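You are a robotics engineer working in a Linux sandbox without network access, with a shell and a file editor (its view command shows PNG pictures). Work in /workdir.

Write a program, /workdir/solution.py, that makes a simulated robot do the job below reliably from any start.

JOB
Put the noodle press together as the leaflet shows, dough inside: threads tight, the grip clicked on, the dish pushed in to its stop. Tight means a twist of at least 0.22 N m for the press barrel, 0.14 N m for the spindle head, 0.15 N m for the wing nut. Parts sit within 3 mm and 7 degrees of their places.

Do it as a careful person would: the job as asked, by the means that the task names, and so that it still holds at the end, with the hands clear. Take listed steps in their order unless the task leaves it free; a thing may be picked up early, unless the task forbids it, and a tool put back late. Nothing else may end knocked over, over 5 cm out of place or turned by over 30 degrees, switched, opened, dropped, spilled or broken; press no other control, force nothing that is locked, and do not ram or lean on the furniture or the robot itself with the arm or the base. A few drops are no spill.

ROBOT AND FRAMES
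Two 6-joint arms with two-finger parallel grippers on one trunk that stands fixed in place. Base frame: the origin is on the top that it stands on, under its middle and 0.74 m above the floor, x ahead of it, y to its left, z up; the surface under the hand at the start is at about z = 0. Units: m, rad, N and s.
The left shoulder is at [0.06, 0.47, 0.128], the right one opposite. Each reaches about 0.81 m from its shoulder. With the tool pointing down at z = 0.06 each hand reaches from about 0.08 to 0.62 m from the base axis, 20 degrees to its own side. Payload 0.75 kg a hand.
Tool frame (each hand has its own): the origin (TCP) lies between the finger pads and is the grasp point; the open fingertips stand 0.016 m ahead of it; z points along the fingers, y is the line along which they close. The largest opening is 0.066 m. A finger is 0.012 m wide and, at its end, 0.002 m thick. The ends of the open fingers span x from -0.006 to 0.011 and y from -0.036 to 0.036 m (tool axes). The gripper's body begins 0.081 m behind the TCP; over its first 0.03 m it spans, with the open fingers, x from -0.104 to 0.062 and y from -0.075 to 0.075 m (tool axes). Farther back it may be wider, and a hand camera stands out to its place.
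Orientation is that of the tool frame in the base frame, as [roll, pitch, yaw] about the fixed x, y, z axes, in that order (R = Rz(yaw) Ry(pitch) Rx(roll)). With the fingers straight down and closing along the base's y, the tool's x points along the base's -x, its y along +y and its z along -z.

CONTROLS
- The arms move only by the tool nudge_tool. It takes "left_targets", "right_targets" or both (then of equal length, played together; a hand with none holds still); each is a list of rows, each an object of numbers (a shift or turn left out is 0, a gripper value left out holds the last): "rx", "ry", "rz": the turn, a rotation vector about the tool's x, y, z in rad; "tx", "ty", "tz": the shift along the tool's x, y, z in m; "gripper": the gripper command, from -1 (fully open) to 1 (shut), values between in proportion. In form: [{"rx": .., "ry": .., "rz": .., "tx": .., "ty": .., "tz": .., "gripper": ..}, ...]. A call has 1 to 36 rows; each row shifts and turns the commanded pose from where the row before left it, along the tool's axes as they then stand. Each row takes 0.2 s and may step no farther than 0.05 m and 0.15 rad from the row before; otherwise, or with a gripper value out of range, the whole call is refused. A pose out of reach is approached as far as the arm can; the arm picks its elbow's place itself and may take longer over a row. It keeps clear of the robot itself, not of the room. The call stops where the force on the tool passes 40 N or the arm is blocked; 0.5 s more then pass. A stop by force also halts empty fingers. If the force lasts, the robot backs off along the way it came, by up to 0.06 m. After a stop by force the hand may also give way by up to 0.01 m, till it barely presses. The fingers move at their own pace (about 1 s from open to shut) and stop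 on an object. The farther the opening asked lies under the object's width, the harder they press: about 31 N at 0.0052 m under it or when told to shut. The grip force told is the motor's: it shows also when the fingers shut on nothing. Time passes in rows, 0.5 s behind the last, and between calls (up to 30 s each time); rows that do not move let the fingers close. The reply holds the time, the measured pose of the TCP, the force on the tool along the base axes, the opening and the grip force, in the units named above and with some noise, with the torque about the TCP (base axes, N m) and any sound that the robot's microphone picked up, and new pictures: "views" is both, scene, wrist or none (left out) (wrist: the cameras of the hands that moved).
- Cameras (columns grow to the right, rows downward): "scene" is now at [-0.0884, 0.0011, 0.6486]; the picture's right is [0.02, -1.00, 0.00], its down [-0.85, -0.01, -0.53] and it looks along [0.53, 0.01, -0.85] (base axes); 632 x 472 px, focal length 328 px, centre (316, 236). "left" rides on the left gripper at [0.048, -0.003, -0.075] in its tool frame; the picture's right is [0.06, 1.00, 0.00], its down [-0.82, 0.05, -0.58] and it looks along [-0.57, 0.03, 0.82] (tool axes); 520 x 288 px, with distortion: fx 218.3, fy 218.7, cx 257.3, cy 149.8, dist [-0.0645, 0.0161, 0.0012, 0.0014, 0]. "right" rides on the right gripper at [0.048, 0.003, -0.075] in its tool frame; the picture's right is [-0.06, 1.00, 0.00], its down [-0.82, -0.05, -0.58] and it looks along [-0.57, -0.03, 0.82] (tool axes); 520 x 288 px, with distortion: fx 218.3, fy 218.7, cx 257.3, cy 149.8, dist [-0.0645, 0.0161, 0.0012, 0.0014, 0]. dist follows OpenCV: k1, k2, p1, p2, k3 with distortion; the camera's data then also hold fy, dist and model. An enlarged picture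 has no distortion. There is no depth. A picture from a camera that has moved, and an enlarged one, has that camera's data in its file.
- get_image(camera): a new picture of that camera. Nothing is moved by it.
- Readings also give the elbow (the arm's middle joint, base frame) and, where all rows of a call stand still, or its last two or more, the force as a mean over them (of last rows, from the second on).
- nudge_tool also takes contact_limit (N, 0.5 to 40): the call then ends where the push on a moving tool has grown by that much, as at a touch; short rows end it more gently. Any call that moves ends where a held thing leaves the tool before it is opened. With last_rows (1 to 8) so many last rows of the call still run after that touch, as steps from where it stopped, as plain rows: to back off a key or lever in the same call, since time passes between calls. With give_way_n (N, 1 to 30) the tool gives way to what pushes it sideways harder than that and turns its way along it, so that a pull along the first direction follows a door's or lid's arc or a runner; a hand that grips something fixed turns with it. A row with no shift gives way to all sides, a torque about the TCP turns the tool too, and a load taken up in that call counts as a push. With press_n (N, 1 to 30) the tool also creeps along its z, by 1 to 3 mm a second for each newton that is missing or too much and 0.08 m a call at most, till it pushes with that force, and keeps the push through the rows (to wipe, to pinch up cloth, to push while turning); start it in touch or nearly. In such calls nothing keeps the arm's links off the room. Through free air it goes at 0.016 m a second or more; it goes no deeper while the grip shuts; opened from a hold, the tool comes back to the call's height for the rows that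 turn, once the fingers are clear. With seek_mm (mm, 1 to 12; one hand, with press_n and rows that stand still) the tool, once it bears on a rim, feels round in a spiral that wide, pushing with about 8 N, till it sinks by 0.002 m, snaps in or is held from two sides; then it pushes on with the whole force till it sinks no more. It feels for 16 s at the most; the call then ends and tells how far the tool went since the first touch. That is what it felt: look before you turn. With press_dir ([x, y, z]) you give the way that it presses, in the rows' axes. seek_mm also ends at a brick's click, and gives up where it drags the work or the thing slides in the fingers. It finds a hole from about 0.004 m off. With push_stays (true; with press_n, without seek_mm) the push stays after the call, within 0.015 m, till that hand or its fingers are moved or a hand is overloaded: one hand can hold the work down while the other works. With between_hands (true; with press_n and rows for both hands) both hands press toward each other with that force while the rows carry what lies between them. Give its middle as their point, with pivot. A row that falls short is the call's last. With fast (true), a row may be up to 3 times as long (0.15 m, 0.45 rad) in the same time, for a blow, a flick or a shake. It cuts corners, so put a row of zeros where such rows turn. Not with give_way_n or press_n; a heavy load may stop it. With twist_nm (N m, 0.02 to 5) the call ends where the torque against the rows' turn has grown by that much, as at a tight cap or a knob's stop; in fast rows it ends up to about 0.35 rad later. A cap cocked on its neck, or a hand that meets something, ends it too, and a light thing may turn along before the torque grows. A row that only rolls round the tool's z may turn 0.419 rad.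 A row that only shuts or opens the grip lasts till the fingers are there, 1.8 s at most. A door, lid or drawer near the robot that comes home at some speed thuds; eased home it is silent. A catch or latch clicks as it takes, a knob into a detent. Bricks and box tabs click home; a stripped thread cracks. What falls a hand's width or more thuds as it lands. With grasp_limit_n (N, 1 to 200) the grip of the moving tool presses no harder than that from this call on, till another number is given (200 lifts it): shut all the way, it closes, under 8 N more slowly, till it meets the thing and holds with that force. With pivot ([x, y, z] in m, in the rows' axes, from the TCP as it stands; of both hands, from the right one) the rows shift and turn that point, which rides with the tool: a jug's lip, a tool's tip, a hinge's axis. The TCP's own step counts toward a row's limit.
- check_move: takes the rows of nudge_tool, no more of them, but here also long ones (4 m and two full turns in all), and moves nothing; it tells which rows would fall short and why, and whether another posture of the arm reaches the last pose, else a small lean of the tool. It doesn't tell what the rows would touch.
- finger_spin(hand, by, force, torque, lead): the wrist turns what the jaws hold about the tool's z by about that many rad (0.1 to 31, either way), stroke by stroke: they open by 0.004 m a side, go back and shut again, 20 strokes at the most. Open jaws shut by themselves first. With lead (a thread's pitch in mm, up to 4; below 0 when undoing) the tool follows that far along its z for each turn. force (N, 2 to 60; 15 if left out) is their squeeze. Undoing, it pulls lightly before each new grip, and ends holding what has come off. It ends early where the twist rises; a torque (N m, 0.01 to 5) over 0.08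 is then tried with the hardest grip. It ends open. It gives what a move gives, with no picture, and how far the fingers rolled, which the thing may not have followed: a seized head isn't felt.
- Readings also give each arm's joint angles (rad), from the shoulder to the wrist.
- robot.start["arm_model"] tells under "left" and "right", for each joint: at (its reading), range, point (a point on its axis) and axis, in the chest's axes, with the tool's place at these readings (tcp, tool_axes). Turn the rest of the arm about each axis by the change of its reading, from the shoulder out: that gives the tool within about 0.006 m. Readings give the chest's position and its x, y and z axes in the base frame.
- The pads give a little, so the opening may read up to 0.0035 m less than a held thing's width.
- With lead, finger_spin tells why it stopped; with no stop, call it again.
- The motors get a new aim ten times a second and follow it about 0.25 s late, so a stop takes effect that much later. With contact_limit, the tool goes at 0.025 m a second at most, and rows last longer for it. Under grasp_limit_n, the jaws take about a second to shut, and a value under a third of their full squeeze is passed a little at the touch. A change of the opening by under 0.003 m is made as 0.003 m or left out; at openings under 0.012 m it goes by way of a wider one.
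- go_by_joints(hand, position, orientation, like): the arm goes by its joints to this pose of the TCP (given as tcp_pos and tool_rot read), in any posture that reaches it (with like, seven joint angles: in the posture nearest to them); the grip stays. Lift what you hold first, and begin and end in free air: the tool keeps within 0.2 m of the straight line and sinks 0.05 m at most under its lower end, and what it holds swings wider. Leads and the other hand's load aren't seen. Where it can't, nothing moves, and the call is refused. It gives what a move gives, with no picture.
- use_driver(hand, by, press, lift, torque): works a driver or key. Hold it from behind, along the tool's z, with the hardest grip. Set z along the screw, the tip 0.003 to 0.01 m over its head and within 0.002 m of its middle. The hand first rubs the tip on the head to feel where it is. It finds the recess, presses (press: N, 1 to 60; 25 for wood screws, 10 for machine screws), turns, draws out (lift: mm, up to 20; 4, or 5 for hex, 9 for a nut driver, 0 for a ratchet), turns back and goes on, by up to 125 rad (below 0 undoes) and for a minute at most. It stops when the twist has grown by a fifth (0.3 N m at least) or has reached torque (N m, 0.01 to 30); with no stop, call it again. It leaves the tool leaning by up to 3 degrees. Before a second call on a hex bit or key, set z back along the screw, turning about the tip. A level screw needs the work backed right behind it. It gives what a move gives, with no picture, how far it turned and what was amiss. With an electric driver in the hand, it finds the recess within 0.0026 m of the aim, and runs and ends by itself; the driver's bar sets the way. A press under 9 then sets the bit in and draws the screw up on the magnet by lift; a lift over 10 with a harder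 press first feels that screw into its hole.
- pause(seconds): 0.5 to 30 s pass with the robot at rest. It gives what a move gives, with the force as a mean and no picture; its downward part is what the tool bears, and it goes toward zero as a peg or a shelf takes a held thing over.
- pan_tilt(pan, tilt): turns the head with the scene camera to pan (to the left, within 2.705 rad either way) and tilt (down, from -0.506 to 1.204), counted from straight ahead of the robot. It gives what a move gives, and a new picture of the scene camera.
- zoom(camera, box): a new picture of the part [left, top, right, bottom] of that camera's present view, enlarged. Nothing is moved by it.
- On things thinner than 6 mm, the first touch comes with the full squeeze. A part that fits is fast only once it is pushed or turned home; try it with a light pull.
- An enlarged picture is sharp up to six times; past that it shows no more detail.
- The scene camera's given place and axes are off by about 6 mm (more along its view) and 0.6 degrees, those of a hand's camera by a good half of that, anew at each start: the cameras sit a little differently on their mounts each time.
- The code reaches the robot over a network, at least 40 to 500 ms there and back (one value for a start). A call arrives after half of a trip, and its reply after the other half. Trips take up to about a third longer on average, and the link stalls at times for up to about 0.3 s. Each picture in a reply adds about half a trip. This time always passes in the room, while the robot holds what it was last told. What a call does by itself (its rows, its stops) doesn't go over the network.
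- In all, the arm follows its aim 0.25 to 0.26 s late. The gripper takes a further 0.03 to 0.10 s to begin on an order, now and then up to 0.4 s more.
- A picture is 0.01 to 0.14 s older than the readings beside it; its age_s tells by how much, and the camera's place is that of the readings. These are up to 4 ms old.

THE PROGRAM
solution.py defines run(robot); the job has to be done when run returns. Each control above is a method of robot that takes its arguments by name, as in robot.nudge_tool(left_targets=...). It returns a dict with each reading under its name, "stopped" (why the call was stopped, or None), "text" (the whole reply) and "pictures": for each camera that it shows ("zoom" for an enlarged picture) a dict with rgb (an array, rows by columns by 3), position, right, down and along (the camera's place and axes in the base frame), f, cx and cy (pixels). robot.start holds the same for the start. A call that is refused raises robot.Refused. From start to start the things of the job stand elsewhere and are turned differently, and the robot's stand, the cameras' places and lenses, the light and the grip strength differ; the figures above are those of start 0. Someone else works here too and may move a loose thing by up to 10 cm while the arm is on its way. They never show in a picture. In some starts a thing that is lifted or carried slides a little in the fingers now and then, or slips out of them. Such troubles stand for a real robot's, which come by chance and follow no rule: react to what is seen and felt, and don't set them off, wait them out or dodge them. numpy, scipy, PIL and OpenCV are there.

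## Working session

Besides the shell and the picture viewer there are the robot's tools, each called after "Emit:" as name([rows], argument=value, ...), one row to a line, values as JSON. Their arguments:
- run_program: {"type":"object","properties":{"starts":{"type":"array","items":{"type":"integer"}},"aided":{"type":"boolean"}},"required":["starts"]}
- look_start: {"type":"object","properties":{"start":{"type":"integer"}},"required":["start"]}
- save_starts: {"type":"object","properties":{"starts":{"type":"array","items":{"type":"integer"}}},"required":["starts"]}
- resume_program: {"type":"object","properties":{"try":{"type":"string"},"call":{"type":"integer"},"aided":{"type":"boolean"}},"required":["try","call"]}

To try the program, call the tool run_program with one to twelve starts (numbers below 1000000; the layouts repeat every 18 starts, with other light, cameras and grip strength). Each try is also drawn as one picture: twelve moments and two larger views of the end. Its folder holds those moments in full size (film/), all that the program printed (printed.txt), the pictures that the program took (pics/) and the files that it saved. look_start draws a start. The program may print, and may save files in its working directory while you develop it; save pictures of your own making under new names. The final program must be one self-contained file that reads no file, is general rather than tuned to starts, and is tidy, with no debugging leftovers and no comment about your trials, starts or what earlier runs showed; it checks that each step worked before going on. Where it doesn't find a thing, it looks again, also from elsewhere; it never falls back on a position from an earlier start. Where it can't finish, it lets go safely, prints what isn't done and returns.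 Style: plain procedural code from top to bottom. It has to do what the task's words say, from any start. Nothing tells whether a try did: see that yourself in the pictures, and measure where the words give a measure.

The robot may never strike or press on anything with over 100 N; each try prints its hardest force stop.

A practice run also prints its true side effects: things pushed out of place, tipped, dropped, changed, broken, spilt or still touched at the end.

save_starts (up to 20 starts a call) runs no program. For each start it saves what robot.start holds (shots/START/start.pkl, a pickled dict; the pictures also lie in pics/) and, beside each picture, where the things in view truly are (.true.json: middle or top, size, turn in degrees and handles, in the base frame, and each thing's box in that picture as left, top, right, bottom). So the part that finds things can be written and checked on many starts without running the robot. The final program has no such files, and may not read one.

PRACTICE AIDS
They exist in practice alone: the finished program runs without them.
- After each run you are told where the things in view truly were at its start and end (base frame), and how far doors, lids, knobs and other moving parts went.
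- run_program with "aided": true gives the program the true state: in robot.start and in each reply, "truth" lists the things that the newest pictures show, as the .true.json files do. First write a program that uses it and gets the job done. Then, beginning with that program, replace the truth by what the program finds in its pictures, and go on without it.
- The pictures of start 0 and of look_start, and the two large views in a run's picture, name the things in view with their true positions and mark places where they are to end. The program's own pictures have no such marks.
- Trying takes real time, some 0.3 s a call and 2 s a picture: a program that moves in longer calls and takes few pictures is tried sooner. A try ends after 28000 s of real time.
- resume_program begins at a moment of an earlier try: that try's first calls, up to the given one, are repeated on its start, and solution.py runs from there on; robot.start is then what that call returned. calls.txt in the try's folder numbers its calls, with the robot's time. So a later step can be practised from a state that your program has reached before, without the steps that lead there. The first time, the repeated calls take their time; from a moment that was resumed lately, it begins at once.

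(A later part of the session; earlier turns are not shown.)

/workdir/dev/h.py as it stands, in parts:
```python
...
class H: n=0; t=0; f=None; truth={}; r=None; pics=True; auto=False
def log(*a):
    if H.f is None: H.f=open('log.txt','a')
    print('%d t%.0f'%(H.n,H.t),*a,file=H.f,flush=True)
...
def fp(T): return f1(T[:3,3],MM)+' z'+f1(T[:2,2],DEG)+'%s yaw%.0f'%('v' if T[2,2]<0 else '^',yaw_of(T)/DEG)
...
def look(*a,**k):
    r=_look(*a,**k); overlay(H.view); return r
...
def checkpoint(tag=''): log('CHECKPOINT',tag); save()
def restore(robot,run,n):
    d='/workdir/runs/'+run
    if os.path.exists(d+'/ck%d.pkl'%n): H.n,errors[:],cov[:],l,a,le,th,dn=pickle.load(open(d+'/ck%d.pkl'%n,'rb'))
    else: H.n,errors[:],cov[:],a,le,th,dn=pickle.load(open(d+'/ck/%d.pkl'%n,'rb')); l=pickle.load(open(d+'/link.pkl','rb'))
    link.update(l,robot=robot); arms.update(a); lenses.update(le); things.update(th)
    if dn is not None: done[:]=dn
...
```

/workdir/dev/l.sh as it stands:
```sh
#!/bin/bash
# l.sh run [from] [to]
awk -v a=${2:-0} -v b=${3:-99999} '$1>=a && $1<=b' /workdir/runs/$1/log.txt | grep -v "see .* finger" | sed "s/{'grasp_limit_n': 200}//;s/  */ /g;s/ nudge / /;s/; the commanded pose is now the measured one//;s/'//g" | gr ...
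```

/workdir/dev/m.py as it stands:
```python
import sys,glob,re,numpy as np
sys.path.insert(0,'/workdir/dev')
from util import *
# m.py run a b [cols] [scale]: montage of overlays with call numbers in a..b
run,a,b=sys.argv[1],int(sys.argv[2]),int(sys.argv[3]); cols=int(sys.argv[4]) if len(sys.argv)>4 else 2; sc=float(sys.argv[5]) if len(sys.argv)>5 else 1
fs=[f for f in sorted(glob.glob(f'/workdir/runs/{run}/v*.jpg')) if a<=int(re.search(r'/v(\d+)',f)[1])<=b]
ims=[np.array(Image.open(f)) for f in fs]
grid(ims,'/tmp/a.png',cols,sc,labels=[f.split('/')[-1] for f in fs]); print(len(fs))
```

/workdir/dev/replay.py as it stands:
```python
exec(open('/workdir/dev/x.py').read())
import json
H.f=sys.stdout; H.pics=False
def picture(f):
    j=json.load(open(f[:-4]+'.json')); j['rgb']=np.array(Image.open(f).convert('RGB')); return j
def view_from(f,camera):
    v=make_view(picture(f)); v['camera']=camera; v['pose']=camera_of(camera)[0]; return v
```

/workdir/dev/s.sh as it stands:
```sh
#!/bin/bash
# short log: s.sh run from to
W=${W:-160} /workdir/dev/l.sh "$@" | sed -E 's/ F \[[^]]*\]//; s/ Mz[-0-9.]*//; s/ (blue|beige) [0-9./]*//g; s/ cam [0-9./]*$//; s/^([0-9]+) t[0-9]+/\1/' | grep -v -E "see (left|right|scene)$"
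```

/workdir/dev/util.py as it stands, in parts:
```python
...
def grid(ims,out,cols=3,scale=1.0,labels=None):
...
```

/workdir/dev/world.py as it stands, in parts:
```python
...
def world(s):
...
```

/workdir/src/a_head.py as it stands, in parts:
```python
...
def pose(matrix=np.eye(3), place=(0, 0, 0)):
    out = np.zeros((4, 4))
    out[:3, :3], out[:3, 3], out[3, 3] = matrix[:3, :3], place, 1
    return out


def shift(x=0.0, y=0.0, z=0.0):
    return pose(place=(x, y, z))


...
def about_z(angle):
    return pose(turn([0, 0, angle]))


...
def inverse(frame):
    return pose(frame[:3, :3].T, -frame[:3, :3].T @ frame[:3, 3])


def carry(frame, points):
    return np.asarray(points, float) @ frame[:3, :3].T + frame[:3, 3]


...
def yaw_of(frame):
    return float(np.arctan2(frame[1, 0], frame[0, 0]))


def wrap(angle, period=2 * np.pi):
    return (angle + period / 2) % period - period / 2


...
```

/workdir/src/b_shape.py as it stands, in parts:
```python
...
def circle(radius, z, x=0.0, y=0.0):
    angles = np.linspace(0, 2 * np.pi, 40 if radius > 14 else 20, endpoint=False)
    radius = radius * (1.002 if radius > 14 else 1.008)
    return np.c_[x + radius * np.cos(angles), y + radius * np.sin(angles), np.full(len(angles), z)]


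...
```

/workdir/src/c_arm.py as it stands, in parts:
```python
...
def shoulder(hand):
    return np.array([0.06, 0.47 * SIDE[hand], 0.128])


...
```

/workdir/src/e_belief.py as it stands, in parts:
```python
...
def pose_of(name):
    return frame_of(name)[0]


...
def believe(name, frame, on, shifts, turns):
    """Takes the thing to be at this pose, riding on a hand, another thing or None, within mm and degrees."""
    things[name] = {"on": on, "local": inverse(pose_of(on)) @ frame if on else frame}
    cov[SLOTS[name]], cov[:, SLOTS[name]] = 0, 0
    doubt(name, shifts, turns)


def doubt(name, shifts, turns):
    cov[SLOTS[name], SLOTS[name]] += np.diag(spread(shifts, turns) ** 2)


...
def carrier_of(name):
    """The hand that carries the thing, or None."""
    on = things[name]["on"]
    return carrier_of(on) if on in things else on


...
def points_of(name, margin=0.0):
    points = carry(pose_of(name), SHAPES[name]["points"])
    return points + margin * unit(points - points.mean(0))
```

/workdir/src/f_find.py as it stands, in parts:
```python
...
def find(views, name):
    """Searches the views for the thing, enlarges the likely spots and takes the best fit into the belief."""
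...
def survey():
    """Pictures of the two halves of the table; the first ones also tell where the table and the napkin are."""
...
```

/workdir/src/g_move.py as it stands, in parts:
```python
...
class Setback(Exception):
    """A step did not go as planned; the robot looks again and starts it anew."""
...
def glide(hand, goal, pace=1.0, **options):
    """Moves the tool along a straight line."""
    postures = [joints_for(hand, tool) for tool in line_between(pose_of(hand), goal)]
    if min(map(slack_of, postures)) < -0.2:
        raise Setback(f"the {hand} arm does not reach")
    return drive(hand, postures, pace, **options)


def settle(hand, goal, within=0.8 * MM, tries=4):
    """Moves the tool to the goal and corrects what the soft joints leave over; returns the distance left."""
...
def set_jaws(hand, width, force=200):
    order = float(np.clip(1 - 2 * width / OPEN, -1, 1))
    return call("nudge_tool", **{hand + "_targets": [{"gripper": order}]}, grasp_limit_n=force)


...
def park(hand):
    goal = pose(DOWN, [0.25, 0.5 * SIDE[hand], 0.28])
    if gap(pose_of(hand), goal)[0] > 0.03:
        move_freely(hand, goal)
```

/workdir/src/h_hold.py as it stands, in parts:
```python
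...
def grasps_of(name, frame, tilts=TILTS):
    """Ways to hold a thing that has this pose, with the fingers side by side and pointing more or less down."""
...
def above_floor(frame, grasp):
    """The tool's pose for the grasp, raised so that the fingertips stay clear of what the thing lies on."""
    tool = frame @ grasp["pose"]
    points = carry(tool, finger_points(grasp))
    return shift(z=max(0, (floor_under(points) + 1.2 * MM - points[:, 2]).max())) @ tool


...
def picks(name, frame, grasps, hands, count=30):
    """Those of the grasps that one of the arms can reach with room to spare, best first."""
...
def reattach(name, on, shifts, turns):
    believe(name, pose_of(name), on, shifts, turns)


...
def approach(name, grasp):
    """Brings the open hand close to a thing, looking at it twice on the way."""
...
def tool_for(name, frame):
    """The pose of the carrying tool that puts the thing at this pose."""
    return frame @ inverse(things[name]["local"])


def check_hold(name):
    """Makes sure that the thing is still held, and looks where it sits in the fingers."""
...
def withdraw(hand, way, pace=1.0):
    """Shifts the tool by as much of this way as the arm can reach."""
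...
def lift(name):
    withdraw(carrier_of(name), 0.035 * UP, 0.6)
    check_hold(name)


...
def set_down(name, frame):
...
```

```bash
cd /workdir; dev/s.sh 031_start0 | grep -v "see scene" | head -100; python dev/m.py 031_start0 400 450 3 0.8
```

```text
406 TRY 50 roll -19 [396.6 -287.0 16.7] z[29.1 -49.4]^ yaw30
407 R 1 [425.2 -320.0 52.2] z[-33.3 21.5]v yaw112 w59.9/0 
408 R 36 [428.8 -341.5 82.9] z[-18.1 31.4]v yaw-61 w59.9/0 
409 R 1 [429.0 -341.2 82.9] z[-18.0 31.5]v yaw-60 w59.9/0 
410 see right nut 0.84/3.5
411 R 8 [413.8 -323.0 50.2] z[-18.0 31.8]v yaw-60 w59.9/0 
412 see right nut 0.80/0.4
413 R 6 [404.9 -305.9 31.2] z[-18.0 31.9]v yaw-59 w59.9/0 
414 R 3 [405.7 -305.8 27.0] z[-17.9 31.9]v yaw-59 w60.3/1 
415 R 1 {grasp_limit_n: 8} [404.0 -305.1 26.4] z[-18.1 32.4]v yaw-58 w0.0/2 
415 SETBACK the nut is not between the fingers
416 R 1 [406.6 -302.3 27.5] z[-17.3 33.1]v yaw-59 w65.1/0 
417 R 12 [405.8 -301.6 108.3] z[-17.5 33.0]v yaw-58 w65.5/0 
418 R 24 [245.9 -499.6 282.4] z[0.8 0.4]v yaw180 w65.5/0 
421 TRY -70 roll -17 [367.4 -283.9 17.2] z[-24.4 -51.8]^ yaw-25
422 R 1 [244.9 -499.9 282.2] z[0.6 0.4]v yaw179 w59.6/0 
423 R 21 [348.2 -326.1 90.6] z[8.2 16.9]v yaw65 w59.6/0 
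424 see right nut 0.86/2.1
425 R 8 [355.7 -313.7 53.3] z[8.0 17.1]v yaw65 w59.6/0 
426 see right nut 0.88/0.5
427 R 6 [360.3 -304.4 27.8] z[8.7 17.4]v yaw66 w59.6/0 
428 R 4 [360.9 -304.0 25.4] z[9.0 17.4]v yaw66 w59.9/1 
429 R 1 {grasp_limit_n: 8} [358.1 -299.8 25.1] z[8.5 17.5]v yaw66 w38.1/6 
430 see right nut 0.84/5.0
430 see right NONE
430 grasp err [-1.5 1.4 -1.4] z[0.9 -3.5]^ yaw-11
431 R 7 [360.3 -301.1 52.3] z[8.8 17.3]v yaw66 w5.9/0 stopped in row 5 (right hand): the held thing left the tool
431 SETBACK the nut has left the fingers
432 R 1 [360.3 -301.1 52.4] z[8.8 17.3]v yaw66 w65.9/0 
433 R 12 [359.0 -301.1 130.8] z[8.6 17.4]v yaw66 w65.9/0 
434 R 21 [248.1 -500.5 279.1] z[0.5 0.5]v yaw180 w65.9/0 
437 TRY 90 roll -17 [371.0 -281.9 17.9] z[-29.0 -49.4]^ yaw-30
438 R 1 [247.7 -501.2 280.2] z[0.5 0.3]v yaw180 w59.6/0 
439 R 14 [361.1 -303.8 95.7] z[0.0 -0.7]v yaw-120 w59.6/0 
440 see right nut 0.89/1.1
441 R 8 [361.2 -299.5 53.5] z[-0.8 -0.8]v yaw-120 w59.6/0 
442 see right nut 0.89/0.4
443 R 6 [361.5 -299.5 27.9] z[-0.8 -0.0]v yaw-120 w59.6/0 
444 R 4 [361.9 -299.2 24.9] z[-0.5 -0.5]v yaw-121 w59.2/0 
445 R 1 {grasp_limit_n: 8} [360.9 -296.9 25.0] z[-0.3 -0.2]v yaw-120 w36.6/6 
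446 see right nut 0.82/3.2
446 see right NONE
446 grasp err [0.5 -0.7 1.2] z[-0.5 -0.8]^ yaw-5
447 R 7 [360.8 -297.5 59.4] z[-0.3 -0.2]v yaw-120 w36.3/5 
448 see right nut 0.88/0.5
449 R 8 [358.4 -299.3 107.2] z[-0.3 -0.4]v yaw-120 w36.3/5 
450 see right nut 0.88/0.2
450 grasp err [1.0 -0.7 0.7] z[-0.4 -0.9]^ yaw-5
451 R 6 [364.6 -302.1 55.2] z[1.1 -0.1]v yaw-103 w36.3/6 
452 see right nut 0.88/0.0
453 R 6 [364.1 -303.5 31.6] z[0.9 0.1]v yaw-103 w36.3/4 
454 R 3 [365.2 -302.8 24.4] z[0.8 0.1]v yaw-103 w36.3/5 
455 R 4 [365.5 -302.6 23.4] z[0.8 0.1]v yaw-103 w36.3/6 
456 R 4 [365.5 -302.6 23.4] z[0.8 0.1]v yaw-103 w36.3/5 
457 R 1 [366.5 -304.4 23.6] z[0.7 0.2]v yaw-104 w54.0/0 
458 R 9 [367.3 -303.6 83.4] z[0.9 0.3]v yaw-104 w54.4/0 
459 see right nut 0.89/2.4
459 TRY 50 roll -18 [370.4 -282.2 16.2] z[-18.2 -54.3]^ yaw-19
460 R 1 [367.9 -303.4 85.7] z[0.8 0.3]v yaw-104 w60.3/0 
461 R 11 [350.6 -342.4 83.3] z[11.3 34.8]v yaw-108 w60.3/0 
462 see right nut 0.83/1.6
463 R 9 [359.7 -320.9 50.8] z[11.6 34.8]v yaw-108 w60.3/0 
464 see right nut 0.80/0.7
465 R 6 [365.3 -303.7 30.1] z[11.2 34.6]v yaw-108 w60.3/0 
466 R 4 [365.2 -302.3 26.0] z[11.5 35.2]v yaw-109 w60.3/0 
467 R 1 {grasp_limit_n: 8} [365.2 -300.3 25.9] z[11.4 35.5]v yaw-108 w37.7/7 
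468 see right nut 0.71/3.6
468 grasp err [0.9 0.2 -0.4] z[-0.1 -0.5]^ yaw-0
469 R 7 [363.7 -300.4 45.1] z[11.0 35.5]v yaw-108 w10.4/0 stopped in row 4 (right hand): the held thing left the tool
469 SETBACK the nut has left the fingers
470 R 1 [363.6 -301.4 44.2] z[11.0 35.3]v yaw-108 w65.9/0 
471 R 12 [363.2 -302.3 121.7] z[11.1 34.9]v yaw-108 w65.9/0 
472 R 17 [248.8 -501.5 279.9] z[-0.1 0.6]v yaw180 w65.9/0 
475 TRY 70 roll -17 [371.3 -273.3 18.0] z[-8.0 -56.7]^ yaw-8
476 R 1 [248.9 -502.5 280.6] z[-0.0 0.3]v yaw180 w59.9/0 
477 R 18 [365.2 -316.5 89.9] z[2.4 18.8]v yaw-99 w59.9/0 
478 R 4 [367.2 -313.2 92.9] z[2.7 19.1]v yaw-98 w59.9/0 
479 see right nut 0.84/1.3
480 R 7 [366.0 -300.4 54.3] z[1.3 18.9]v yaw-98 w59.9/0 
481 see right nut 0.85/1.0
482 R 6 [369.7 -290.4 32.0] z[1.4 18.9]v yaw-98 w59.9/0 
483 R 4 [369.3 -289.7 31.2] z[1.8 19.2]v yaw-98 w59.9/0 
484 R 4 [366.8 -290.7 28.8] z[1.2 18.8]v yaw-98 w59.9/0 
485 R 4 [368.0 -287.9 31.2] z[1.5 19.4]v yaw-98 w59.9/0 
486 R 4 [369.4 -289.7 32.4] z[1.8 19.2]v yaw-98 w59.9/0 
487 R 4 [369.1 -290.0 26.2] z[1.8 19.3]v yaw-98 w59.6/0 
488 R 1 {grasp_limit_n: 8} [369.9 -289.0 26.4] z[2.2 19.4]v yaw-98 w38.1/9 
489 see right nut 0.82/2.1
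489 grasp err [1.2 0.4 0.3] z[-0.3 -1.7]^ yaw2
490 R 7 [368.3 -290.3 48.2] z[2.4 19.1]v yaw-97 w9.6/0 stopped in row 4 (right hand): the held thing left the tool
490 SETBACK the nut has left the fingers
491 R 1 [368.3 -290.3 48.2] z[2.4 19.1]v yaw-97 w65.9/0 
492 R 11 [368.5 -291.5 126.0] z[2.8 18.8]v yaw-97 w65.9/0 
493 R 18 [249.2 -501.1 279.9] z[0.4 0.6]v yaw-180 w65.9/0 
496 TRY 45 roll -17 [370.9 -274.1 18.2] z[3.3 -57.2]^ yaw3
497 R 1 [248.7 -501.8 281.0] z[0.5 0.6]v yaw180 w59.9/0 
498 R 21 [375.2 -346.5 75.5] z[-2.7 40.2]v yaw-87 w59.9/0 
499 see right nut 0.81/3.3
500 R 7 [374.7 -321.0 48.1] z[-2.9 40.0]v yaw-88 w59.9/0 
10
```

View /tmp/a.png

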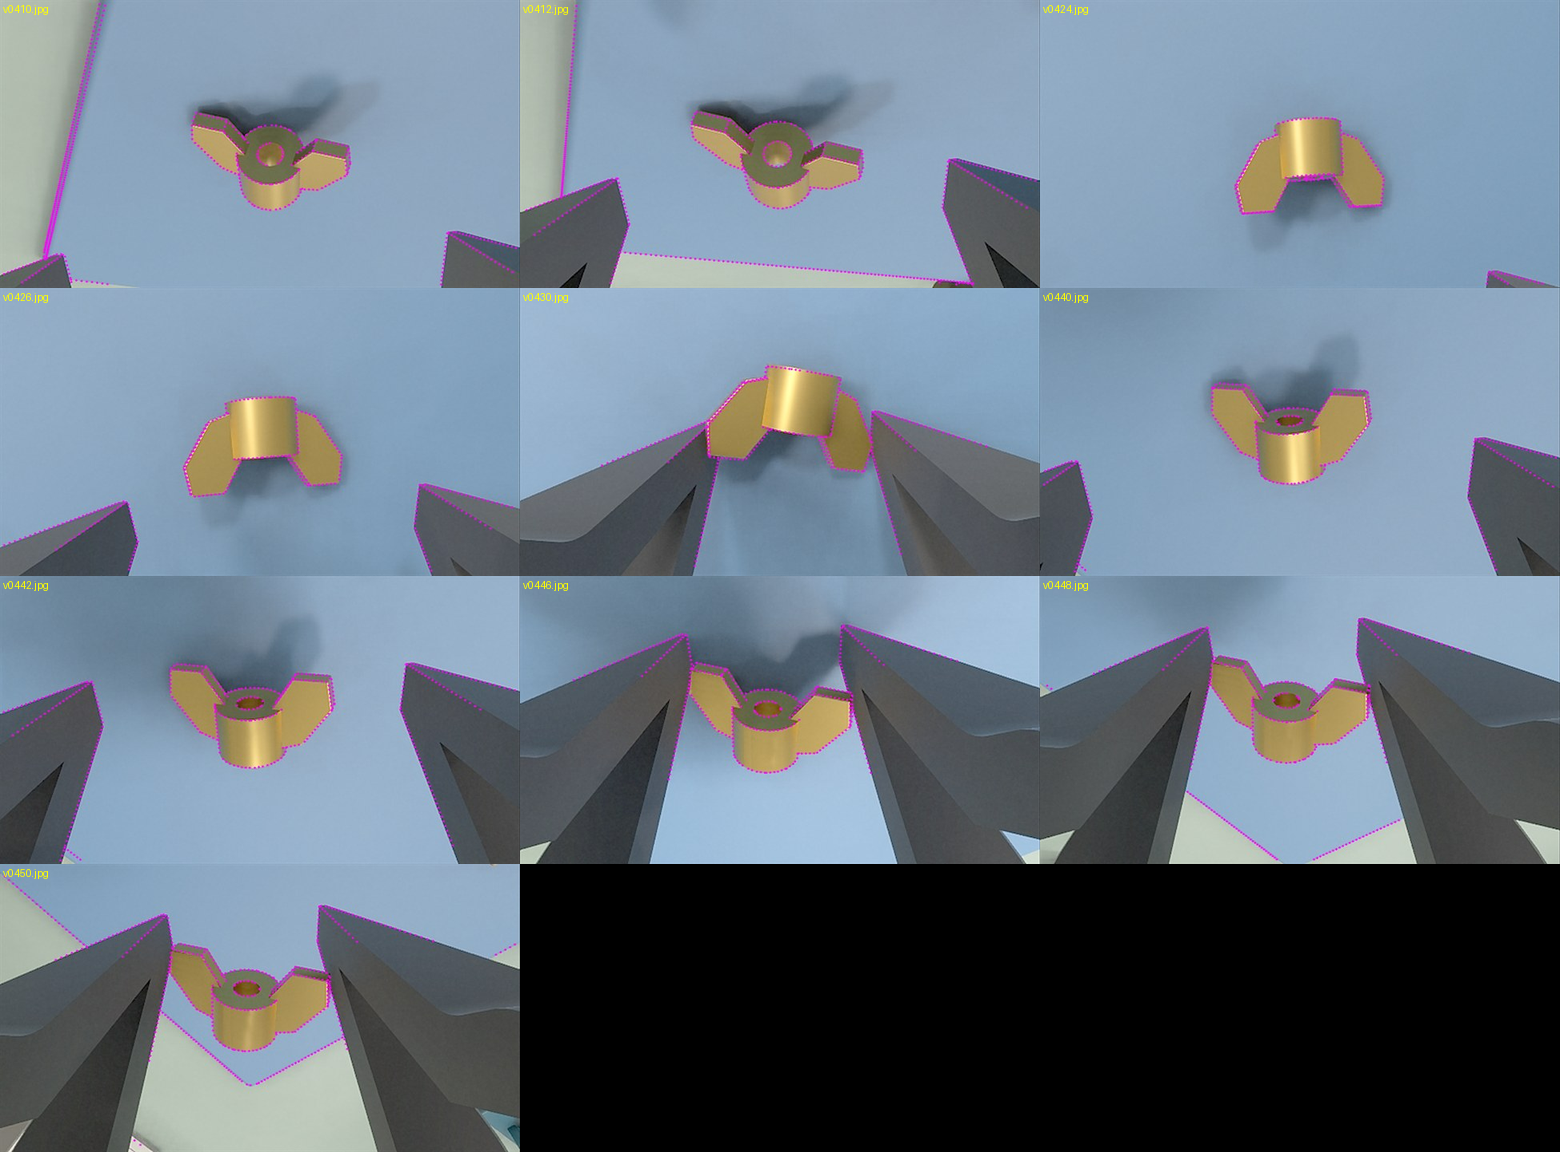

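```bash
cd /workdir; cat > solution.py <<'E'
exec(open('/workdir/dev/x.py').read())
def scoop(n,g,share,force,dz):
    h=g['hand']; F=pose_of(n); d=wrap(np.arctan2(F[2,1],F[2,0])-np.pi/2,np.pi)
    level=g['pose']
    # rolled with the nut, about the low wing's corner
    low=np.array([-np.sign(F[2,0])*19.9,0,15])*MM
    P=shift(z=dz*MM)@shift(*low)@about_z(-d*share)@shift(*-low)@level
    g={**g,'pose':P,'open':49*MM}
    approach(n,g)
    settle(h,shift(z=3*MM)@above_floor(pose_of(n),g),1.2*MM,3)
    glide(h,shift(z=-4*MM)@above_floor(pose_of(n),g),touching=True)
    set_jaws(h,0,force)
    if not -4.5*MM<arms[h]['width']-g['width']<3*MM: raise Setback('miss')
    arms[h]['held']=arms[h]['width']
    offset=(inverse(pose_of(h))@pose_of(n)@g['pose'])[1,3]
    believe(n,shift(*-offset*pose_of(h)[:3,1])@pose_of(n),h,1.0,2.0); look(h,points_of(n,0.02))
    log('pinch',fp(inverse(pose_of(h))@pose_of(n)@shift(z=0.015)),'roll %.0f'%(np.arcsin(pose_of(n)[2,0])/DEG))
    F=pose_of(n); d=wrap(np.arctan2(F[2,1],F[2,0])-np.pi/2,np.pi)
    L=F@about_z(d)
    r=glide(h,tool_for(n,shift(z=1*MM)@L),0.5,touching=True)
    if arms[h]['width']<0.03: raise Setback('lost on levelling')
    r=glide(h,shift(z=-14*MM)@pose_of(h),0.5,touching=True)
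    if arms[h]['width']<0.03: raise Setback('lost on pushing')
    doubt(n,[4,0.3,4],4); look(h,points_of(n,0.02))
    log('pushed',fp(inverse(pose_of(h))@pose_of(n)@shift(z=0.015)),'roll %.0f'%(np.arcsin(pose_of(n)[2,0])/DEG))
    set_jaws(h,0)
def run(robot):
    H.auto=True; restore(robot,'028_start0',406); link['reserved']=np.zeros((0,2))
    h='right'; n='nut'; res=[]
    for tilt,share,force in ((50,1,4),(70,1,4),(50,0.7,4),(70,0.7,4),(50,1,8),(70,1,8),(90,1,4),(50,1,4)):
        try:
            F=pose_of(n)
            P=picks(n,F,grasps_of(n,F,np.array([tilt,-tilt])*DEG),[h])
            if not P: log('no pick',tilt); continue
            g=P[0]; log('TRY',round(g['tilt']/DEG),share,force,'roll %.0f'%(np.arcsin(F[2,0])/DEG),fp(F))
            scoop(n,g,share,force,0)
            lift(n); withdraw(h,0.05*UP); check_hold(n)
            log('lifted',fp(inverse(pose_of(h))@pose_of(n)@shift(z=0.015)),'roll %.0f'%(np.arcsin(pose_of(n)[2,0])/DEG))
            res.append((round(g['tilt']/DEG),'ok',round(arms[h]['width']/MM,1)))
            B=pose(about_z(RANDOM.uniform(-0.5,0.5))@F,F[:3,3])
            set_down(n,B)
        except Setback as e:
            log('SETBACK',e); res.append((round(g['tilt']/DEG),str(e)))
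            if carrier_of(n): reattach(n,None,5,5)
            set_jaws(h,OPEN); withdraw(h,0.08*UP); park(h); find(survey(),n)
            if pose_of(n)[2,2]>0.8: break
    print(res); checkpoint('end')
E
```

```text
(no output)
```

Emit:
resume_program(try="028_start0", call=406)

```text
start 0: the program ran to its end; ended at 904 s after 168 calls; force stops 0; side effects: none; picture: runs/032_start0/film.png
truly, at the start (base frame, m): noodle press stand middle [0.419, -0.041, 0.028], turned -96.0 degrees; noodle die middle [0.396, 0.175, 0.013], turned 13.0 degrees; dough roll middle [0.338, 0.42, 0.027], turned 34.0 degrees; crank middle [0.376, -0.182, 0.025], turned -9.0 degrees; noodle dish middle [0.542, -0.417, 0.01], turned 153.0 degrees; press barrel middle [0.342, 0.291, 0.046], turned 86.0 degrees; spindle head middle [0.434, 0.331, 0.037], turned 147.0 degrees; wing nut middle [0.574, -0.302, 0.009], turned -91.0 degrees; crank grip middle [0.23, -0.18, 0.015], turned 140.0 degrees; beige prep board middle [0.402, 0.286, 0.004], turned -94.0 degrees; blue prep board middle [0.339, -0.323, 0.008], turned -86.0 degrees; noodle press leaflet middle [0.639, -0.028, 0.133], turned -90.0 degrees
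truly, at the end (base frame, m): noodle press stand middle [0.243, -0.026, 0.028], turned -74.0 degrees; crank middle [0.292, -0.012, 0.173], turned 14.0 degrees; noodle dish middle [0.552, -0.42, 0.01], turned 153.0 degrees; press barrel middle [0.265, -0.02, 0.082], turned 71.0 degrees; spindle head middle [0.265, -0.02, 0.143], turned 104.0 degrees; wing nut middle [0.45, -0.221, 0.016], turned 7.0 degrees; crank grip middle [0.275, -0.106, 0.011], turned -120.0 degrees; napkin middle [0.393, 0.553, 0.019], its own corners [[0.388, 0.567, 0.001], [0.329, 0.482, 0.001], [0.484, 0.516, 0.001], [0.448, 0.68, -0.017]], 23% lying open; beige prep board middle [0.402, 0.286, 0.004], turned -94.0 degrees; blue prep board middle [0.393, -0.272, 0.008], turned -84.0 degrees
[(50, 'miss'), (70, 'ok', 38.5), (50, 'lost on levelling'), (70, 'ok', 38.5), (50, 'miss'), (70, 'ok', 38.5), (90, 'ok', 38.5), (50, 'miss')]
```

```bash
cd /workdir; W=150 dev/l.sh 032_start0 | grep -E "TRY|pinch|pushed|lifted|SETBACK|limit" | cut -c1-150
```

```text
406 t0 TRY 50 1 4 roll -19 [396.6 -287.0 16.7] z[29.1 -49.4]^ yaw30
414 t657 R 1 {grasp_limit_n: 4} [409.0 -303.0 27.9] z[-30.7 24.8]v yaw-74 F [-6.3 -2.0 2.2] Mz-0.19 w0.0/11 
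414 t657 SETBACK miss
420 t667 TRY 70 1 4 roll -17 [405.3 -261.6 17.9] z[26.7 -50.7]^ yaw28
429 t684 R 1 {grasp_limit_n: 4} [419.6 -273.0 32.4] z[-23.7 9.8]v yaw-69 F [-2.8 0.0 7.7] Mz-0.11 w38.9/4 
430 t684 pinch [2.7 -0.1 15.1] z[52.7 -6.6]v yaw-96 roll -18
433 t689 pushed [1.3 -0.0 12.1] z[56.9 -5.6]^ yaw-95 roll 3
438 t695 lifted [1.9 -0.1 11.5] z[56.0 -9.2]^ yaw-99 roll 2
447 t708 TRY 50 0.7 4 roll -17 [409.6 -259.9 16.5] z[44.0 -36.7]v yaw50
455 t719 R 1 {grasp_limit_n: 4} [429.4 -271.3 30.5] z[-35.0 15.9]v yaw-50 F [-7.0 -2.6 7.1] Mz-0.08 w38.9/4 
456 t719 pinch [2.7 -0.2 14.9] z[43.7 -4.2]v yaw-90 roll -18
457 t723 SETBACK lost on levelling
463 t733 TRY 70 0.7 4 roll -18 [408.7 -252.8 17.4] z[46.3 -33.7]^ yaw54
472 t751 R 1 {grasp_limit_n: 4} [425.8 -257.8 30.5] z[-22.4 2.3]v yaw-41 F [7.8 4.4 9.1] Mz-0.06 w39.2/4 
473 t751 pinch [0.3 -0.1 12.7] z[51.8 -8.9]v yaw-97 roll -15
476 t756 pushed [-0.8 -0.2 11.7] z[55.7 -9.9]v yaw-100 roll 4
481 t762 lifted [-0.9 -0.2 12.0] z[55.8 -9.8]v yaw-99 roll 4
490 t775 TRY 50 1 8 roll -18 [411.6 -250.6 16.5] z[38.2 -42.7]^ yaw42
498 t788 R 1 {grasp_limit_n: 8} [430.9 -263.2 27.7] z[-34.8 18.2]v yaw-63 F [-2.4 -1.5 3.1] Mz0.05 w11.1/5 
498 t788 SETBACK miss
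504 t798 TRY 70 1 8 roll 18 [422.3 -229.9 16.2] z[14.8 -55.4]^ yaw15
513 t816 R 1 {grasp_limit_n: 8} [420.8 -245.9 32.7] z[11.4 23.3]v yaw-69 F [0.4 0.2 7.9] Mz0.01 w39.2/5 
514 t816 pinch [4.6 -0.1 15.2] z[53.1 8.0]v yaw-82 roll 17
517 t821 pushed [3.9 -0.0 12.1] z[55.2 8.6]^ yaw-81 roll -1
522 t827 lifted [3.8 -0.1 12.3] z[54.9 8.5]^ yaw-81 roll -1
531 t841 TRY 90 1 4 roll 16 [421.9 -230.7 17.1] z[23.6 -52.1]v yaw23
540 t854 R 1 {grasp_limit_n: 4} [422.6 -244.8 30.4] z[16.6 7.0]v yaw-67 F [-2.4 -1.2 4.6] Mz-0.04 w39.2/3 
541 t854 pinch [0.5 -0.0 13.9] z[57.3 2.0]v yaw-88 roll 18
544 t859 pushed [0.3 0.0 7.1] z[57.0 5.2]v yaw-85 roll 1
549 t866 lifted [0.2 -0.1 7.2] z[57.0 5.3]v yaw-85 roll 0
558 t878 TRY 50 1 4 roll -6 [427.8 -230.3 16.6] z[-2.7 -57.2]v yaw-3
568 t894 R 1 {grasp_limit_n: 4} [433.4 -251.7 26.4] z[-10.4 37.7]v yaw-107 F [5.3 -1.3 7.8] Mz0.06 w0.4/0 
568 t894 SETBACK miss
```

```bash
cd /workdir; W=170 dev/l.sh 032_start0 420 447 | cut -c1-150
```

```text
420 t667 see scene nut 0.88/0.0 cam 0.0/0.00
420 t667 TRY 70 1 4 roll -17 [405.3 -261.6 17.9] z[26.7 -50.7]^ yaw28
421 t670 R 1 [245.5 -500.7 281.4] z[0.8 0.6]v yaw180 F [5.5 0.5 5.0] Mz-0.03 w48.8/0 
422 t675 R 22 [448.7 -288.7 96.1] z[-23.1 9.5]v yaw-69 F [-9.9 -3.5 0.8] Mz-0.04 w48.8/0 
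423 t676 R 4 [447.0 -285.2 96.1] z[-23.3 9.5]v yaw-69 F [9.6 3.3 0.0] Mz-0.07 w48.8/0 
424 t676 see right nut 0.86/1.8 cam 0.4/0.04
425 t679 R 8 [431.0 -279.0 56.8] z[-24.1 9.1]v yaw-69 F [2.3 1.1 2.4] Mz-0.02 w48.8/0 
426 t679 see right nut 0.85/0.6 cam 0.1/0.01
427 t681 R 6 [418.9 -273.7 37.1] z[-23.7 8.9]v yaw-68 F [10.2 3.8 -1.7] Mz0.00 w48.8/0 
428 t682 R 4 [417.7 -273.8 34.0] z[-24.1 9.3]v yaw-68 F [-5.4 -0.9 10.9] Mz-0.09 w48.5/0 
429 t684 R 1 {grasp_limit_n: 4} [419.6 -273.0 32.4] z[-23.7 9.8]v yaw-69 F [-2.8 0.0 7.7] Mz-0.11 w38.9/4 
430 t684 see right nut 0.80/2.5 cam 0.0/0.01
430 t684 see right NONE cam 0.0/0.00
430 t684 pinch [2.7 -0.1 15.1] z[52.7 -6.6]v yaw-96 roll -18
431 t688 R 11 [415.0 -277.3 33.3] z[-10.7 19.1]v yaw-62 F [9.6 4.6 -3.2] Mz0.00 w38.9/4 
432 t689 R 5 [415.6 -278.4 26.9] z[-10.7 19.6]v yaw-62 F [-2.0 -1.9 14.0] Mz-0.07 w38.9/4 
433 t689 see right nut 0.56/5.3 cam 0.0/0.00
433 t689 see right NONE cam 0.0/0.00
433 t689 pushed [1.3 -0.0 12.1] z[56.9 -5.6]^ yaw-95 roll 3
434 t690 R 1 [415.7 -278.2 26.8] z[-10.5 19.8]v yaw-62 F [2.7 -0.6 15.8] Mz0.04 w38.5/29 
435 t692 R 7 [414.5 -278.0 59.9] z[-10.9 19.6]v yaw-62 F [0.6 -0.1 -6.1] Mz0.00 w38.5/28 
436 t692 see right nut 0.86/1.0 cam 0.0/0.00
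436 t692 see right stand 0.71/0.5 cam 0.1/0.07
437 t695 R 8 [414.3 -278.5 109.7] z[-11.1 19.3]v yaw-62 F [1.3 -0.7 -6.0] Mz0.03 w38.5/28 
438 t695 see right nut 0.88/0.2 cam 0.0/0.00
438 t695 see right beige 0.82/1.0 barrel 0.82/0.5 stand 0.68/0.5 cam 0.3/0.10
438 t695 lifted [1.9 -0.1 11.5] z[56.0 -9.2]^ yaw-99 roll 2
439 t698 R 10 [417.3 -268.2 58.3] z[-4.8 -17.6]v yaw-48 F [-9.1 -8.4 -0.3] Mz0.07 w38.5/28 
440 t698 see right nut 0.87/0.1 cam 0.0/0.00
440 t698 see right NONE cam 0.0/0.00
441 t700 R 6 [416.2 -266.4 33.8] z[-4.5 -17.6]v yaw-48 F [0.7 -0.4 3.4] Mz0.02 w38.5/29 
442 t701 R 4 [417.0 -266.2 29.2] z[-4.2 -17.4]v yaw-47 F [4.0 5.3 8.6] Mz-0.19 w38.1/29 
443 t703 R 4 [417.0 -266.3 29.2] z[-3.9 -17.3]v yaw-47 F [2.9 4.4 10.6] Mz-0.05 w38.1/29 
444 t704 R 4 [417.0 -266.3 29.2] z[-3.9 -17.3]v yaw-47 F [2.6 3.1 6.9] Mz-0.04 w38.5/29 
445 t705 R 1 [416.9 -266.6 31.2] z[-3.9 -17.3]v yaw-47 F [-0.2 2.1 9.6] Mz0.12 w55.5/0 
446 t708 R 9 [420.6 -247.7 89.2] z[-3.7 -17.1]v yaw-47 F [0.1 -1.3 -5.5] Mz-0.03 w56.2/0 
447 t708 see right nut 0.83/5.7 cam 1.7/0.13
447 t708 TRY 50 0.7 4 roll -17 [409.6 -259.9 16.5] z[44.0 -36.7]v yaw50
```

```bash
cd /workdir; for r in 017 018 019 020 021; do echo == $r; W=200 dev/l.sh ${r}_start0 | grep -E "twist|tot|spin" | sed -E 's/ z\[[^]]*\]v//; s/ F \[[^]]*\]//; s/stopped in row//' | cut -c1-150 | head -34; done
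```

```text
== 017
161 t248 L 6 {press_n: 3, twist_nm: 0.2} [257.4 -17.0 108.2] yaw-138 Mz0.16 w49.6/31   + 0.894/0.900 tot 5.11
162 t250 L 6 {press_n: 3, twist_nm: 0.2} [258.2 -18.4 107.6] yaw170 Mz0.19 w49.6/31   + 0.905/0.900 tot 6.02
163 t251 L 6 {press_n: 3, twist_nm: 0.2} [257.3 -19.8 107.0] yaw119 Mz0.12 w49.6/31   + 0.894/0.900 tot 6.91
164 t253 L 6 {press_n: 3, twist_nm: 0.2} [255.6 -19.7 106.5] yaw67 Mz0.18 w49.6/31   + 0.897/0.900 tot 7.81
165 t255 L 6 {press_n: 3, twist_nm: 0.2} [254.9 -18.8 105.6] yaw15 Mz0.19 w49.6/31   + 0.908/0.900 tot 8.72
166 t257 L 6 {press_n: 3, twist_nm: 0.2} [255.1 -17.2 104.9] yaw-36 Mz0.19 w49.6/31   + 0.893/0.900 tot 9.61
174 t274 L 6 {press_n: 3, twist_nm: 0.2} [258.0 -16.9 102.3] yaw-138 Mz0.16 w49.6/31   + 0.893/0.900 tot 10.50
175 t276 L 6 {press_n: 3, twist_nm: 0.2} [258.8 -18.6 101.7] yaw170 Mz0.17 w49.6/31   + 0.899/0.900 tot 11.40
176 t278 L 6 {press_n: 3, twist_nm: 0.2} [257.7 -20.3 100.9] yaw119 Mz0.18 w49.6/31   + 0.900/0.900 tot 12.30
177 t279 L 6 {press_n: 3, twist_nm: 0.2} [256.4 -19.7 98.8] yaw85 Mz-0.61 w48.8/29  6 (left hand): the torque grew by the amount asked  + 0.589/0.900 
178 t280 L 1 [256.4 -19.7 98.8] yaw85 Mz0.69 w48.8/29   + 0.000/0.050 tot 12.89
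179 t281 L 1 [256.3 -19.2 98.9] yaw83 Mz0.96 w48.8/30   + 0.040/0.050 tot 12.93
180 t282 L 1 [256.3 -18.1 98.7] yaw80 Mz0.81 w49.2/30   + 0.054/0.050 tot 12.99
181 t282 L 1 [256.8 -17.2 98.8] yaw77 Mz0.89 w49.6/32   + 0.046/0.050 tot 13.03
182 t283 L 1 [257.2 -15.9 99.0] yaw74 Mz0.78 w49.6/31   + 0.052/0.050 tot 13.08
183 t284 L 1 [257.9 -14.8 99.0] yaw71 Mz0.50 w48.8/29   + 0.062/0.050 tot 13.15
184 t285 L 1 [258.6 -14.0 99.0] yaw68 Mz0.61 w48.8/29   + 0.048/0.050 tot 13.19
185 t285 L 1 [259.3 -13.6 99.0] yaw65 Mz0.71 w48.5/28   + 0.044/0.050 tot 13.24
186 t286 L 1 [260.4 -13.8 98.8] yaw63 Mz0.72 w48.8/29   + 0.051/0.050 tot 13.29
187 t287 L 1 [261.6 -13.0 98.7] yaw59 Mz0.14 w48.1/28   + 0.066/0.050 tot 13.36
188 t288 L 1 [262.5 -12.4 98.7] yaw57 Mz0.56 w47.7/25   + 0.041/0.050 tot 13.40
189 t289 L 1 [263.9 -11.7 98.8] yaw53 Mz0.21 w46.6/29   + 0.063/0.050 tot 13.46
190 t290 L 1 [264.7 -11.4 98.7] yaw51 Mz0.33 w46.2/28   + 0.043/0.050 tot 13.50
191 t290 L 1 [266.1 -10.9 98.6] yaw48 Mz0.12 w45.5/26   + 0.054/0.050 tot 13.56
== 018
== 019
== 020
== 021
280 t439 L 28 {twist_nm: 0.15} [257.4 -19.6 130.6] yaw-53 Mz0.15 w57.3/31   + 4.070/4.077 tot 4.07
287 t460 L 36 {twist_nm: 0.15} [257.8 -20.4 128.6] yaw-48 Mz0.15 w57.3/30   + 5.298/5.300 tot 9.37
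293 t477 L 36 {twist_nm: 0.15} [257.4 -19.6 126.5] yaw73 Mz-0.41 w56.6/31  23 (left hand): the torque grew by the amount asked  + 3.184/5.300 tot 12.5
294 t478 L 1 [257.4 -19.7 126.5] yaw73 Mz-0.19 w56.6/31   + -0.002/0.008 tot 12.55
295 t479 L 1 [257.4 -19.7 126.5] yaw73 Mz0.01 w56.6/31   + 0.000/0.008 tot 12.55
296 t480 L 1 [257.4 -19.7 126.5] yaw73 Mz0.29 w56.6/30   + 0.002/0.008 tot 12.55
297 t480 L 1 [257.4 -19.7 126.5] yaw73 Mz0.27 w56.6/30   + 0.000/0.008 tot 12.55
298 t481 L 1 [257.4 -19.7 126.5] yaw73 Mz0.42 w56.6/30   + 0.007/0.008 tot 12.56
299 t482 L 1 [257.4 -19.7 126.5] yaw72 Mz0.41 w56.6/31   + 0.009/0.008 tot 12.57
300 t483 L 1 [257.5 -19.7 126.5] yaw72 Mz0.42 w56.6/30   + 0.005/0.008 tot 12.57
301 t484 L 1 [257.5 -19.7 126.5] yaw72 Mz0.41 w56.6/30   + 0.008/0.008 tot 12.58
302 t484 L 1 [257.5 -19.7 126.5] yaw71 Mz0.35 w56.6/30   + 0.015/0.008 tot 12.60
303 t485 L 1 [257.5 -19.7 126.5] yaw70 Mz0.43 w56.6/31   + 0.005/0.008 tot 12.60
304 t486 L 1 [257.5 -19.7 126.5] yaw70 Mz0.37 w56.6/31   + 0.003/0.008 tot 12.60
305 t487 L 1 [257.5 -19.7 126.5] yaw69 Mz0.37 w56.6/30   + 0.016/0.008 tot 12.62
306 t487 L 1 [257.5 -19.7 126.5] yaw69 Mz0.38 w56.6/31   + 0.005/0.008 tot 12.63
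307 t488 L 1 [257.5 -19.7 126.5] yaw69 Mz0.37 w56.6/31   + 0.004/0.008 tot 12.63
312 t494 L 3 [257.4 -20.1 155.0] yaw91 Mz-0.13 w65.9/0   + -0.398/-0.400 tot 12.23
315 t496 L 3 [257.4 -21.0 154.9] yaw114 Mz-0.12 w65.9/0   + -0.401/-0.400 tot 11.83
```

```bash
cd /workdir; grep -h ">" runs/0[12]*/log.txt | sed -E 's/^[0-9]+ t[0-9]+ +> //; s/[0-9]+(\.[0-9]+)?/N/g' | sort | uniq -c | sort -rn | cut -c1-420 | head -24; grep -l -i "stand" runs/*/log.txt | head -20; ls old
```

```text
      3 stopped in row N (right hand): the held thing left the tool; the commanded pose is now the measured one
      2 stopped in row N (left hand): the torque grew by the amount asked; the commanded pose is now the measured one
      1 stopped: the force on the tool changed by as much as was asked; the commanded pose is now the measured one | fingers rolled: N | strokes: N
      1 stopped in row N (left hand): the held thing left the tool; the commanded pose is now the measured one
      1 fingers rolled: N | strokes: N | stopped: the jaws are shut, and hold nothing
runs/010_start0/log.txt
runs/010_start1/log.txt
runs/010_start13/log.txt
runs/010_start7/log.txt
runs/011_start0/log.txt
runs/013_start0/log.txt
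runs/014_start0/log.txt
runs/015_start0/log.txt
runs/016_start0/log.txt
runs/017_start0/log.txt
runs/018_start0/log.txt
runs/020_start0/log.txt
runs/021_start0/log.txt
runs/023_start0/log.txt
runs/025_start0/log.txt
runs/030_start0/log.txt
runs/031_start0/log.txt
runs/032_start0/log.txt
src1
```

```bash
cd /workdir; grep -l "out of reach" -r runs/*/*.txt | head -3; grep -h "out of reach" -r runs/*/*.txt | head -3 | cut -c1-500; for r in 011 013 014 015 016; do echo == $r; W=200 dev/l.sh ${r}_start0 | grep -B3 -A9 -m1 -E "w4[78]\.[0-9]/(2[5-9]|3)" | cut -c1-140; done | head -50
python - <<'E'
exec(open('/workdir/dev/world.py').read())
for s in range(18):
    world(s); F=pose_of('stand')
    o=[]
    for n in things:
        if n in('stand','leaflet'): continue
        p=carry(pose_of(n),SURFACES[n]); m=(p[:,0]<F[0,3])
        if n in ('beige','blue'): o.append('%s|y|>%.0f'%(n,(np.abs(p[:,1]).min()/MM)))
        elif np.abs(p[:,1]).min()<0.16: o.append('%s(%.0f,%.0f)'%(n,*p.mean(0)[:2]/MM))
    print(s,f1(F[:2,3],MM),'%.0f'%(yaw_of(F)/DEG),*o)
E
```

```text
runs/024_start0/printed.txt
['t: 505.9', 'left_tcp_pos: [0.1724, 0.4421, 0.471]', 'left_tool_rot: [3.044, 0.581, 2.707]', 'left_ft_force: [1.1, -0.3, 7.6]', 'left_wrist_torque: [-0.02, -0.09, 0.22]', 'left_width: 0.0659', 'left_finger_force: 0.1', 'left_joint angles: [-0.03, -0.752, 0.0, 1.34, 0.171, 1.979, -0.321]', 'left_elbow: [-0.101, 0.4651, 0.3879]', "left hand out of reach, approached as far as the arm can: row 25 (row 25: the arm can't take that pose from this posture; short by 0.014 m and 0.035 rad)", "left joints
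== 011
45 t77 R 2 [435.9 -41.3 64.0] z[10.4 12.4]v yaw-130 F [9.6 12.5 -0.9] Mz0.04 w65.9/0 
46 t78 R 2 [434.6 -42.5 62.6] z[10.3 12.2]v yaw-130 F [10.6 13.5 -1.4] Mz0.09 w65.9/0 
47 t79 R 2 [433.2 -44.4 62.8] z[10.1 12.1]v yaw-130 F [9.0 11.3 -1.0] Mz0.03 w65.9/0 
48 t80 R 1 [432.8 -45.0 62.9] z[10.2 12.0]v yaw-130 F [6.0 8.3 1.0] Mz-0.02 w48.8/31 
49 t85 R 18 [302.2 -50.7 63.8] z[7.4 13.8]v yaw-113 F [17.2 7.2 1.1] Mz-0.07 w49.2/31 
50 t86 R 5 [263.5 -33.0 64.9] z[5.1 14.4]v yaw-110 F [6.2 -7.4 -4.6] Mz-0.05 w49.2/31 
51 t87 R 2 [260.1 -31.1 65.8] z[4.9 14.7]v yaw-109 F [8.4 0.8 7.0] Mz-0.18 w48.8/31 
52 t88 R 1 [252.3 -27.8 65.4] z[4.6 14.9]v yaw-108 F [4.2 -4.9 3.2] Mz-0.19 w65.9/3 
53 t90 R 8 [226.0 -35.0 124.6] z[3.5 15.7]v yaw-106 F [0.2 1.0 -6.2] Mz0.01 w64.8/0 
54 t90 see right stand 0.75/7.6 beige 0.87/1.2 head 0.76/1.3 barrel 0.75/1.3 die 0.64/1.3 cam 2.3/0.05
54 t90 stand [262.2 -25.3 0.0] z[0.0 0.1]^ yaw-169
54 t90 beige [396.2 286.3 -0.1] z[-0.0 0.0]^ yaw-4
54 t90 blue [333.3 -324.5 -0.1] z[-0.0 -0.0]^ yaw4
== 013
== 014
82 t132 L 4 [392.9 175.2 28.6] z[-0.2 0.2]v yaw179 F [8.3 -5.1 -2.0] Mz-0.10 w65.9/0 
83 t133 L 4 [392.1 174.0 28.9] z[-0.4 -0.1]v yaw180 F [8.0 -5.7 -0.9] Mz-0.19 w65.9/0 
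84 t134 L 4 [392.7 174.3 27.9] z[-0.2 -0.1]v yaw180 F [7.4 -6.6 -3.5] Mz0.13 w65.9/0 
85 t136 L 1 [392.2 175.2 27.4] z[-0.1 0.2]v yaw179 F [3.4 -1.9 0.2] Mz0.05 w47.0/31 
86 t138 L 6 [390.6 176.5 41.5] z[-0.8 0.6]v yaw179 F [0.5 0.5 -6.7] Mz0.09 w47.0/31 
87 t138 see left die 0.74/1.0 cam 0.0/0.00
87 t138 see left beige 0.85/0.2 cam 0.2/0.06
87 t138 rel die in left [2.5 0.1 18.2] z[-0.8 -0.6]v yaw-179
89 t147 see left die 0.75/0.2 cam 0.0/0.00
89 t147 see left beige 0.87/0.2 cam 0.1/0.02
89 t147 rel die in left [2.6 0.1 18.0] z[-0.9 -0.5]v yaw-178
90 t151 L 17 [262.3 -18.0 107.4] z[1.7 -0.4]v yaw179 F [-5.1 12.6 -2.5] Mz-0.12 w47.0/31 
91 t151 see left die 0.84/0.3 cam 0.0/0.00
== 015
== 016
0 [435.1 -42.9] 174 beige|y|>139 blue|y|>176 die(391,176)
1 [348.1 9.9] -174 beige|y|>169 blue|y|>110 crank(299,144) grip(220,-111) nut(353,-114)
2 [418.4 32.0] 175 beige|y|>226 blue|y|>56 crank(203,181) grip(200,-100) nut(384,-140)
3 [407.6 -92.6] -162 beige|y|>59 blue|y|>209 dough(290,121)
4 [314.9 -135.5] -147 beige|y|>35 blue|y|>268 head(342,155) die(88,27)
5 [409.6 -45.2] -24 beige|y|>81 blue|y|>163 barrel(379,173)
6 [451.2 106.6] -179 beige|y|>220 blue|y|>87 crank(296,-62) grip(527,-99)
7 [409.4 27.9] 21 beige|y|>150 blue|y|>140 dough(189,176) die(420,174) grip(503,-159) nut(345,-92)
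8 [327.6 109.8] -114 beige|y|>218 blue|y|>48 grip(297,-100) nut(418,-172)
9 [367.0 -28.1] -180 beige|y|>118 blue|y|>172 die(320,80) crank(259,-127) grip(364,-107)
10 [473.1 25.6] 176 beige|y|>205 blue|y|>111 crank(275,-178) grip(353,-152) nut(272,-35)
11 [355.2 24.1] -5 beige|y|>126 blue|y|>104 dough(220,164) grip(344,-71) nut(182,-79)
12 [414.1 -124.6] -9 beige|y|>76 blue|y|>234 dough(268,144) crank(293,-74)
13 [408.3 98.6] 173 beige|y|>212 blue|y|>62 die(235,10) crank(314,-117) grip(195,-78) nut(192,-153)
14 [398.1 -36.0] 165 beige|y|>76 blue|y|>228 barrel(298,161) die(166,123) nut(195,3)
15 [452.9 11.3] 164 beige|y|>191 blue|y|>124 die(272,34) crank(339,-97)
16 [374.6 83.2] -150 beige|y|>211 blue|y|>119 crank(192,-143) grip(228,50)
17 [369.3 52.7] -1 beige|y|>217 blue|y|>80 nut(228,13)
```

```bash
cd /workdir; cat >> dev/world.py <<'E'
COL={'stand':(0,120,130),'beige':(225,200,150),'blue':(150,180,240),'dish':(120,120,120),'head':(200,140,0),'barrel':(60,60,60),'dough':(255,255,255),'die':(240,200,0),'crank':(0,200,160),'grip':(200,80,40),'nut':(255,0,255),'leaflet':(90,90,90)}
def topmap(k=420,extra=None):
    im=np.full((int(0.7*k),int(1.2*k),3),(190,220,190),np.uint8)
    px=lambda p:np.c_[(0.6-np.atleast_2d(p)[:,1])*k,(0.68-np.atleast_2d(p)[:,0])*k].round().astype(np.int32)
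    if extra is not None and len(extra):
        for u in px(extra): cv2.circle(im,tuple(map(int,u)),1,(255,150,150),-1)
    for u in px(link['cloth']): cv2.circle(im,tuple(map(int,u)),2,(220,90,90),-1)
    for n in ['beige','blue']+[n for n in things if n not in('beige','blue')]:
        for i,h in enumerate(SHAPES[n]['hulls']):
            c=cv2.convexHull(px(carry(pose_of(n),h['points']))); cv2.fillConvexPoly(im,c,COL[n]); cv2.polylines(im,[c],True,(0,0,0))
    cv2.circle(im,tuple(map(int,px([0,0])[0])),int(0.048*k),(0,0,0),-1)
    for h in SIDE: cv2.circle(im,tuple(map(int,px(shoulder(h))[0])),int((0.54 if h=='left' else 0.515)*k),(255,0,0),1)
    return im
E
python - <<'E'
exec(open('/workdir/dev/world.py').read())
ims=[]
for s in range(18):
    world(s); ims.append(topmap(400))
grid(ims,'/tmp/a.png',4,1,labels=list(map(str,range(18))))
E
```

```text
(no output)
```

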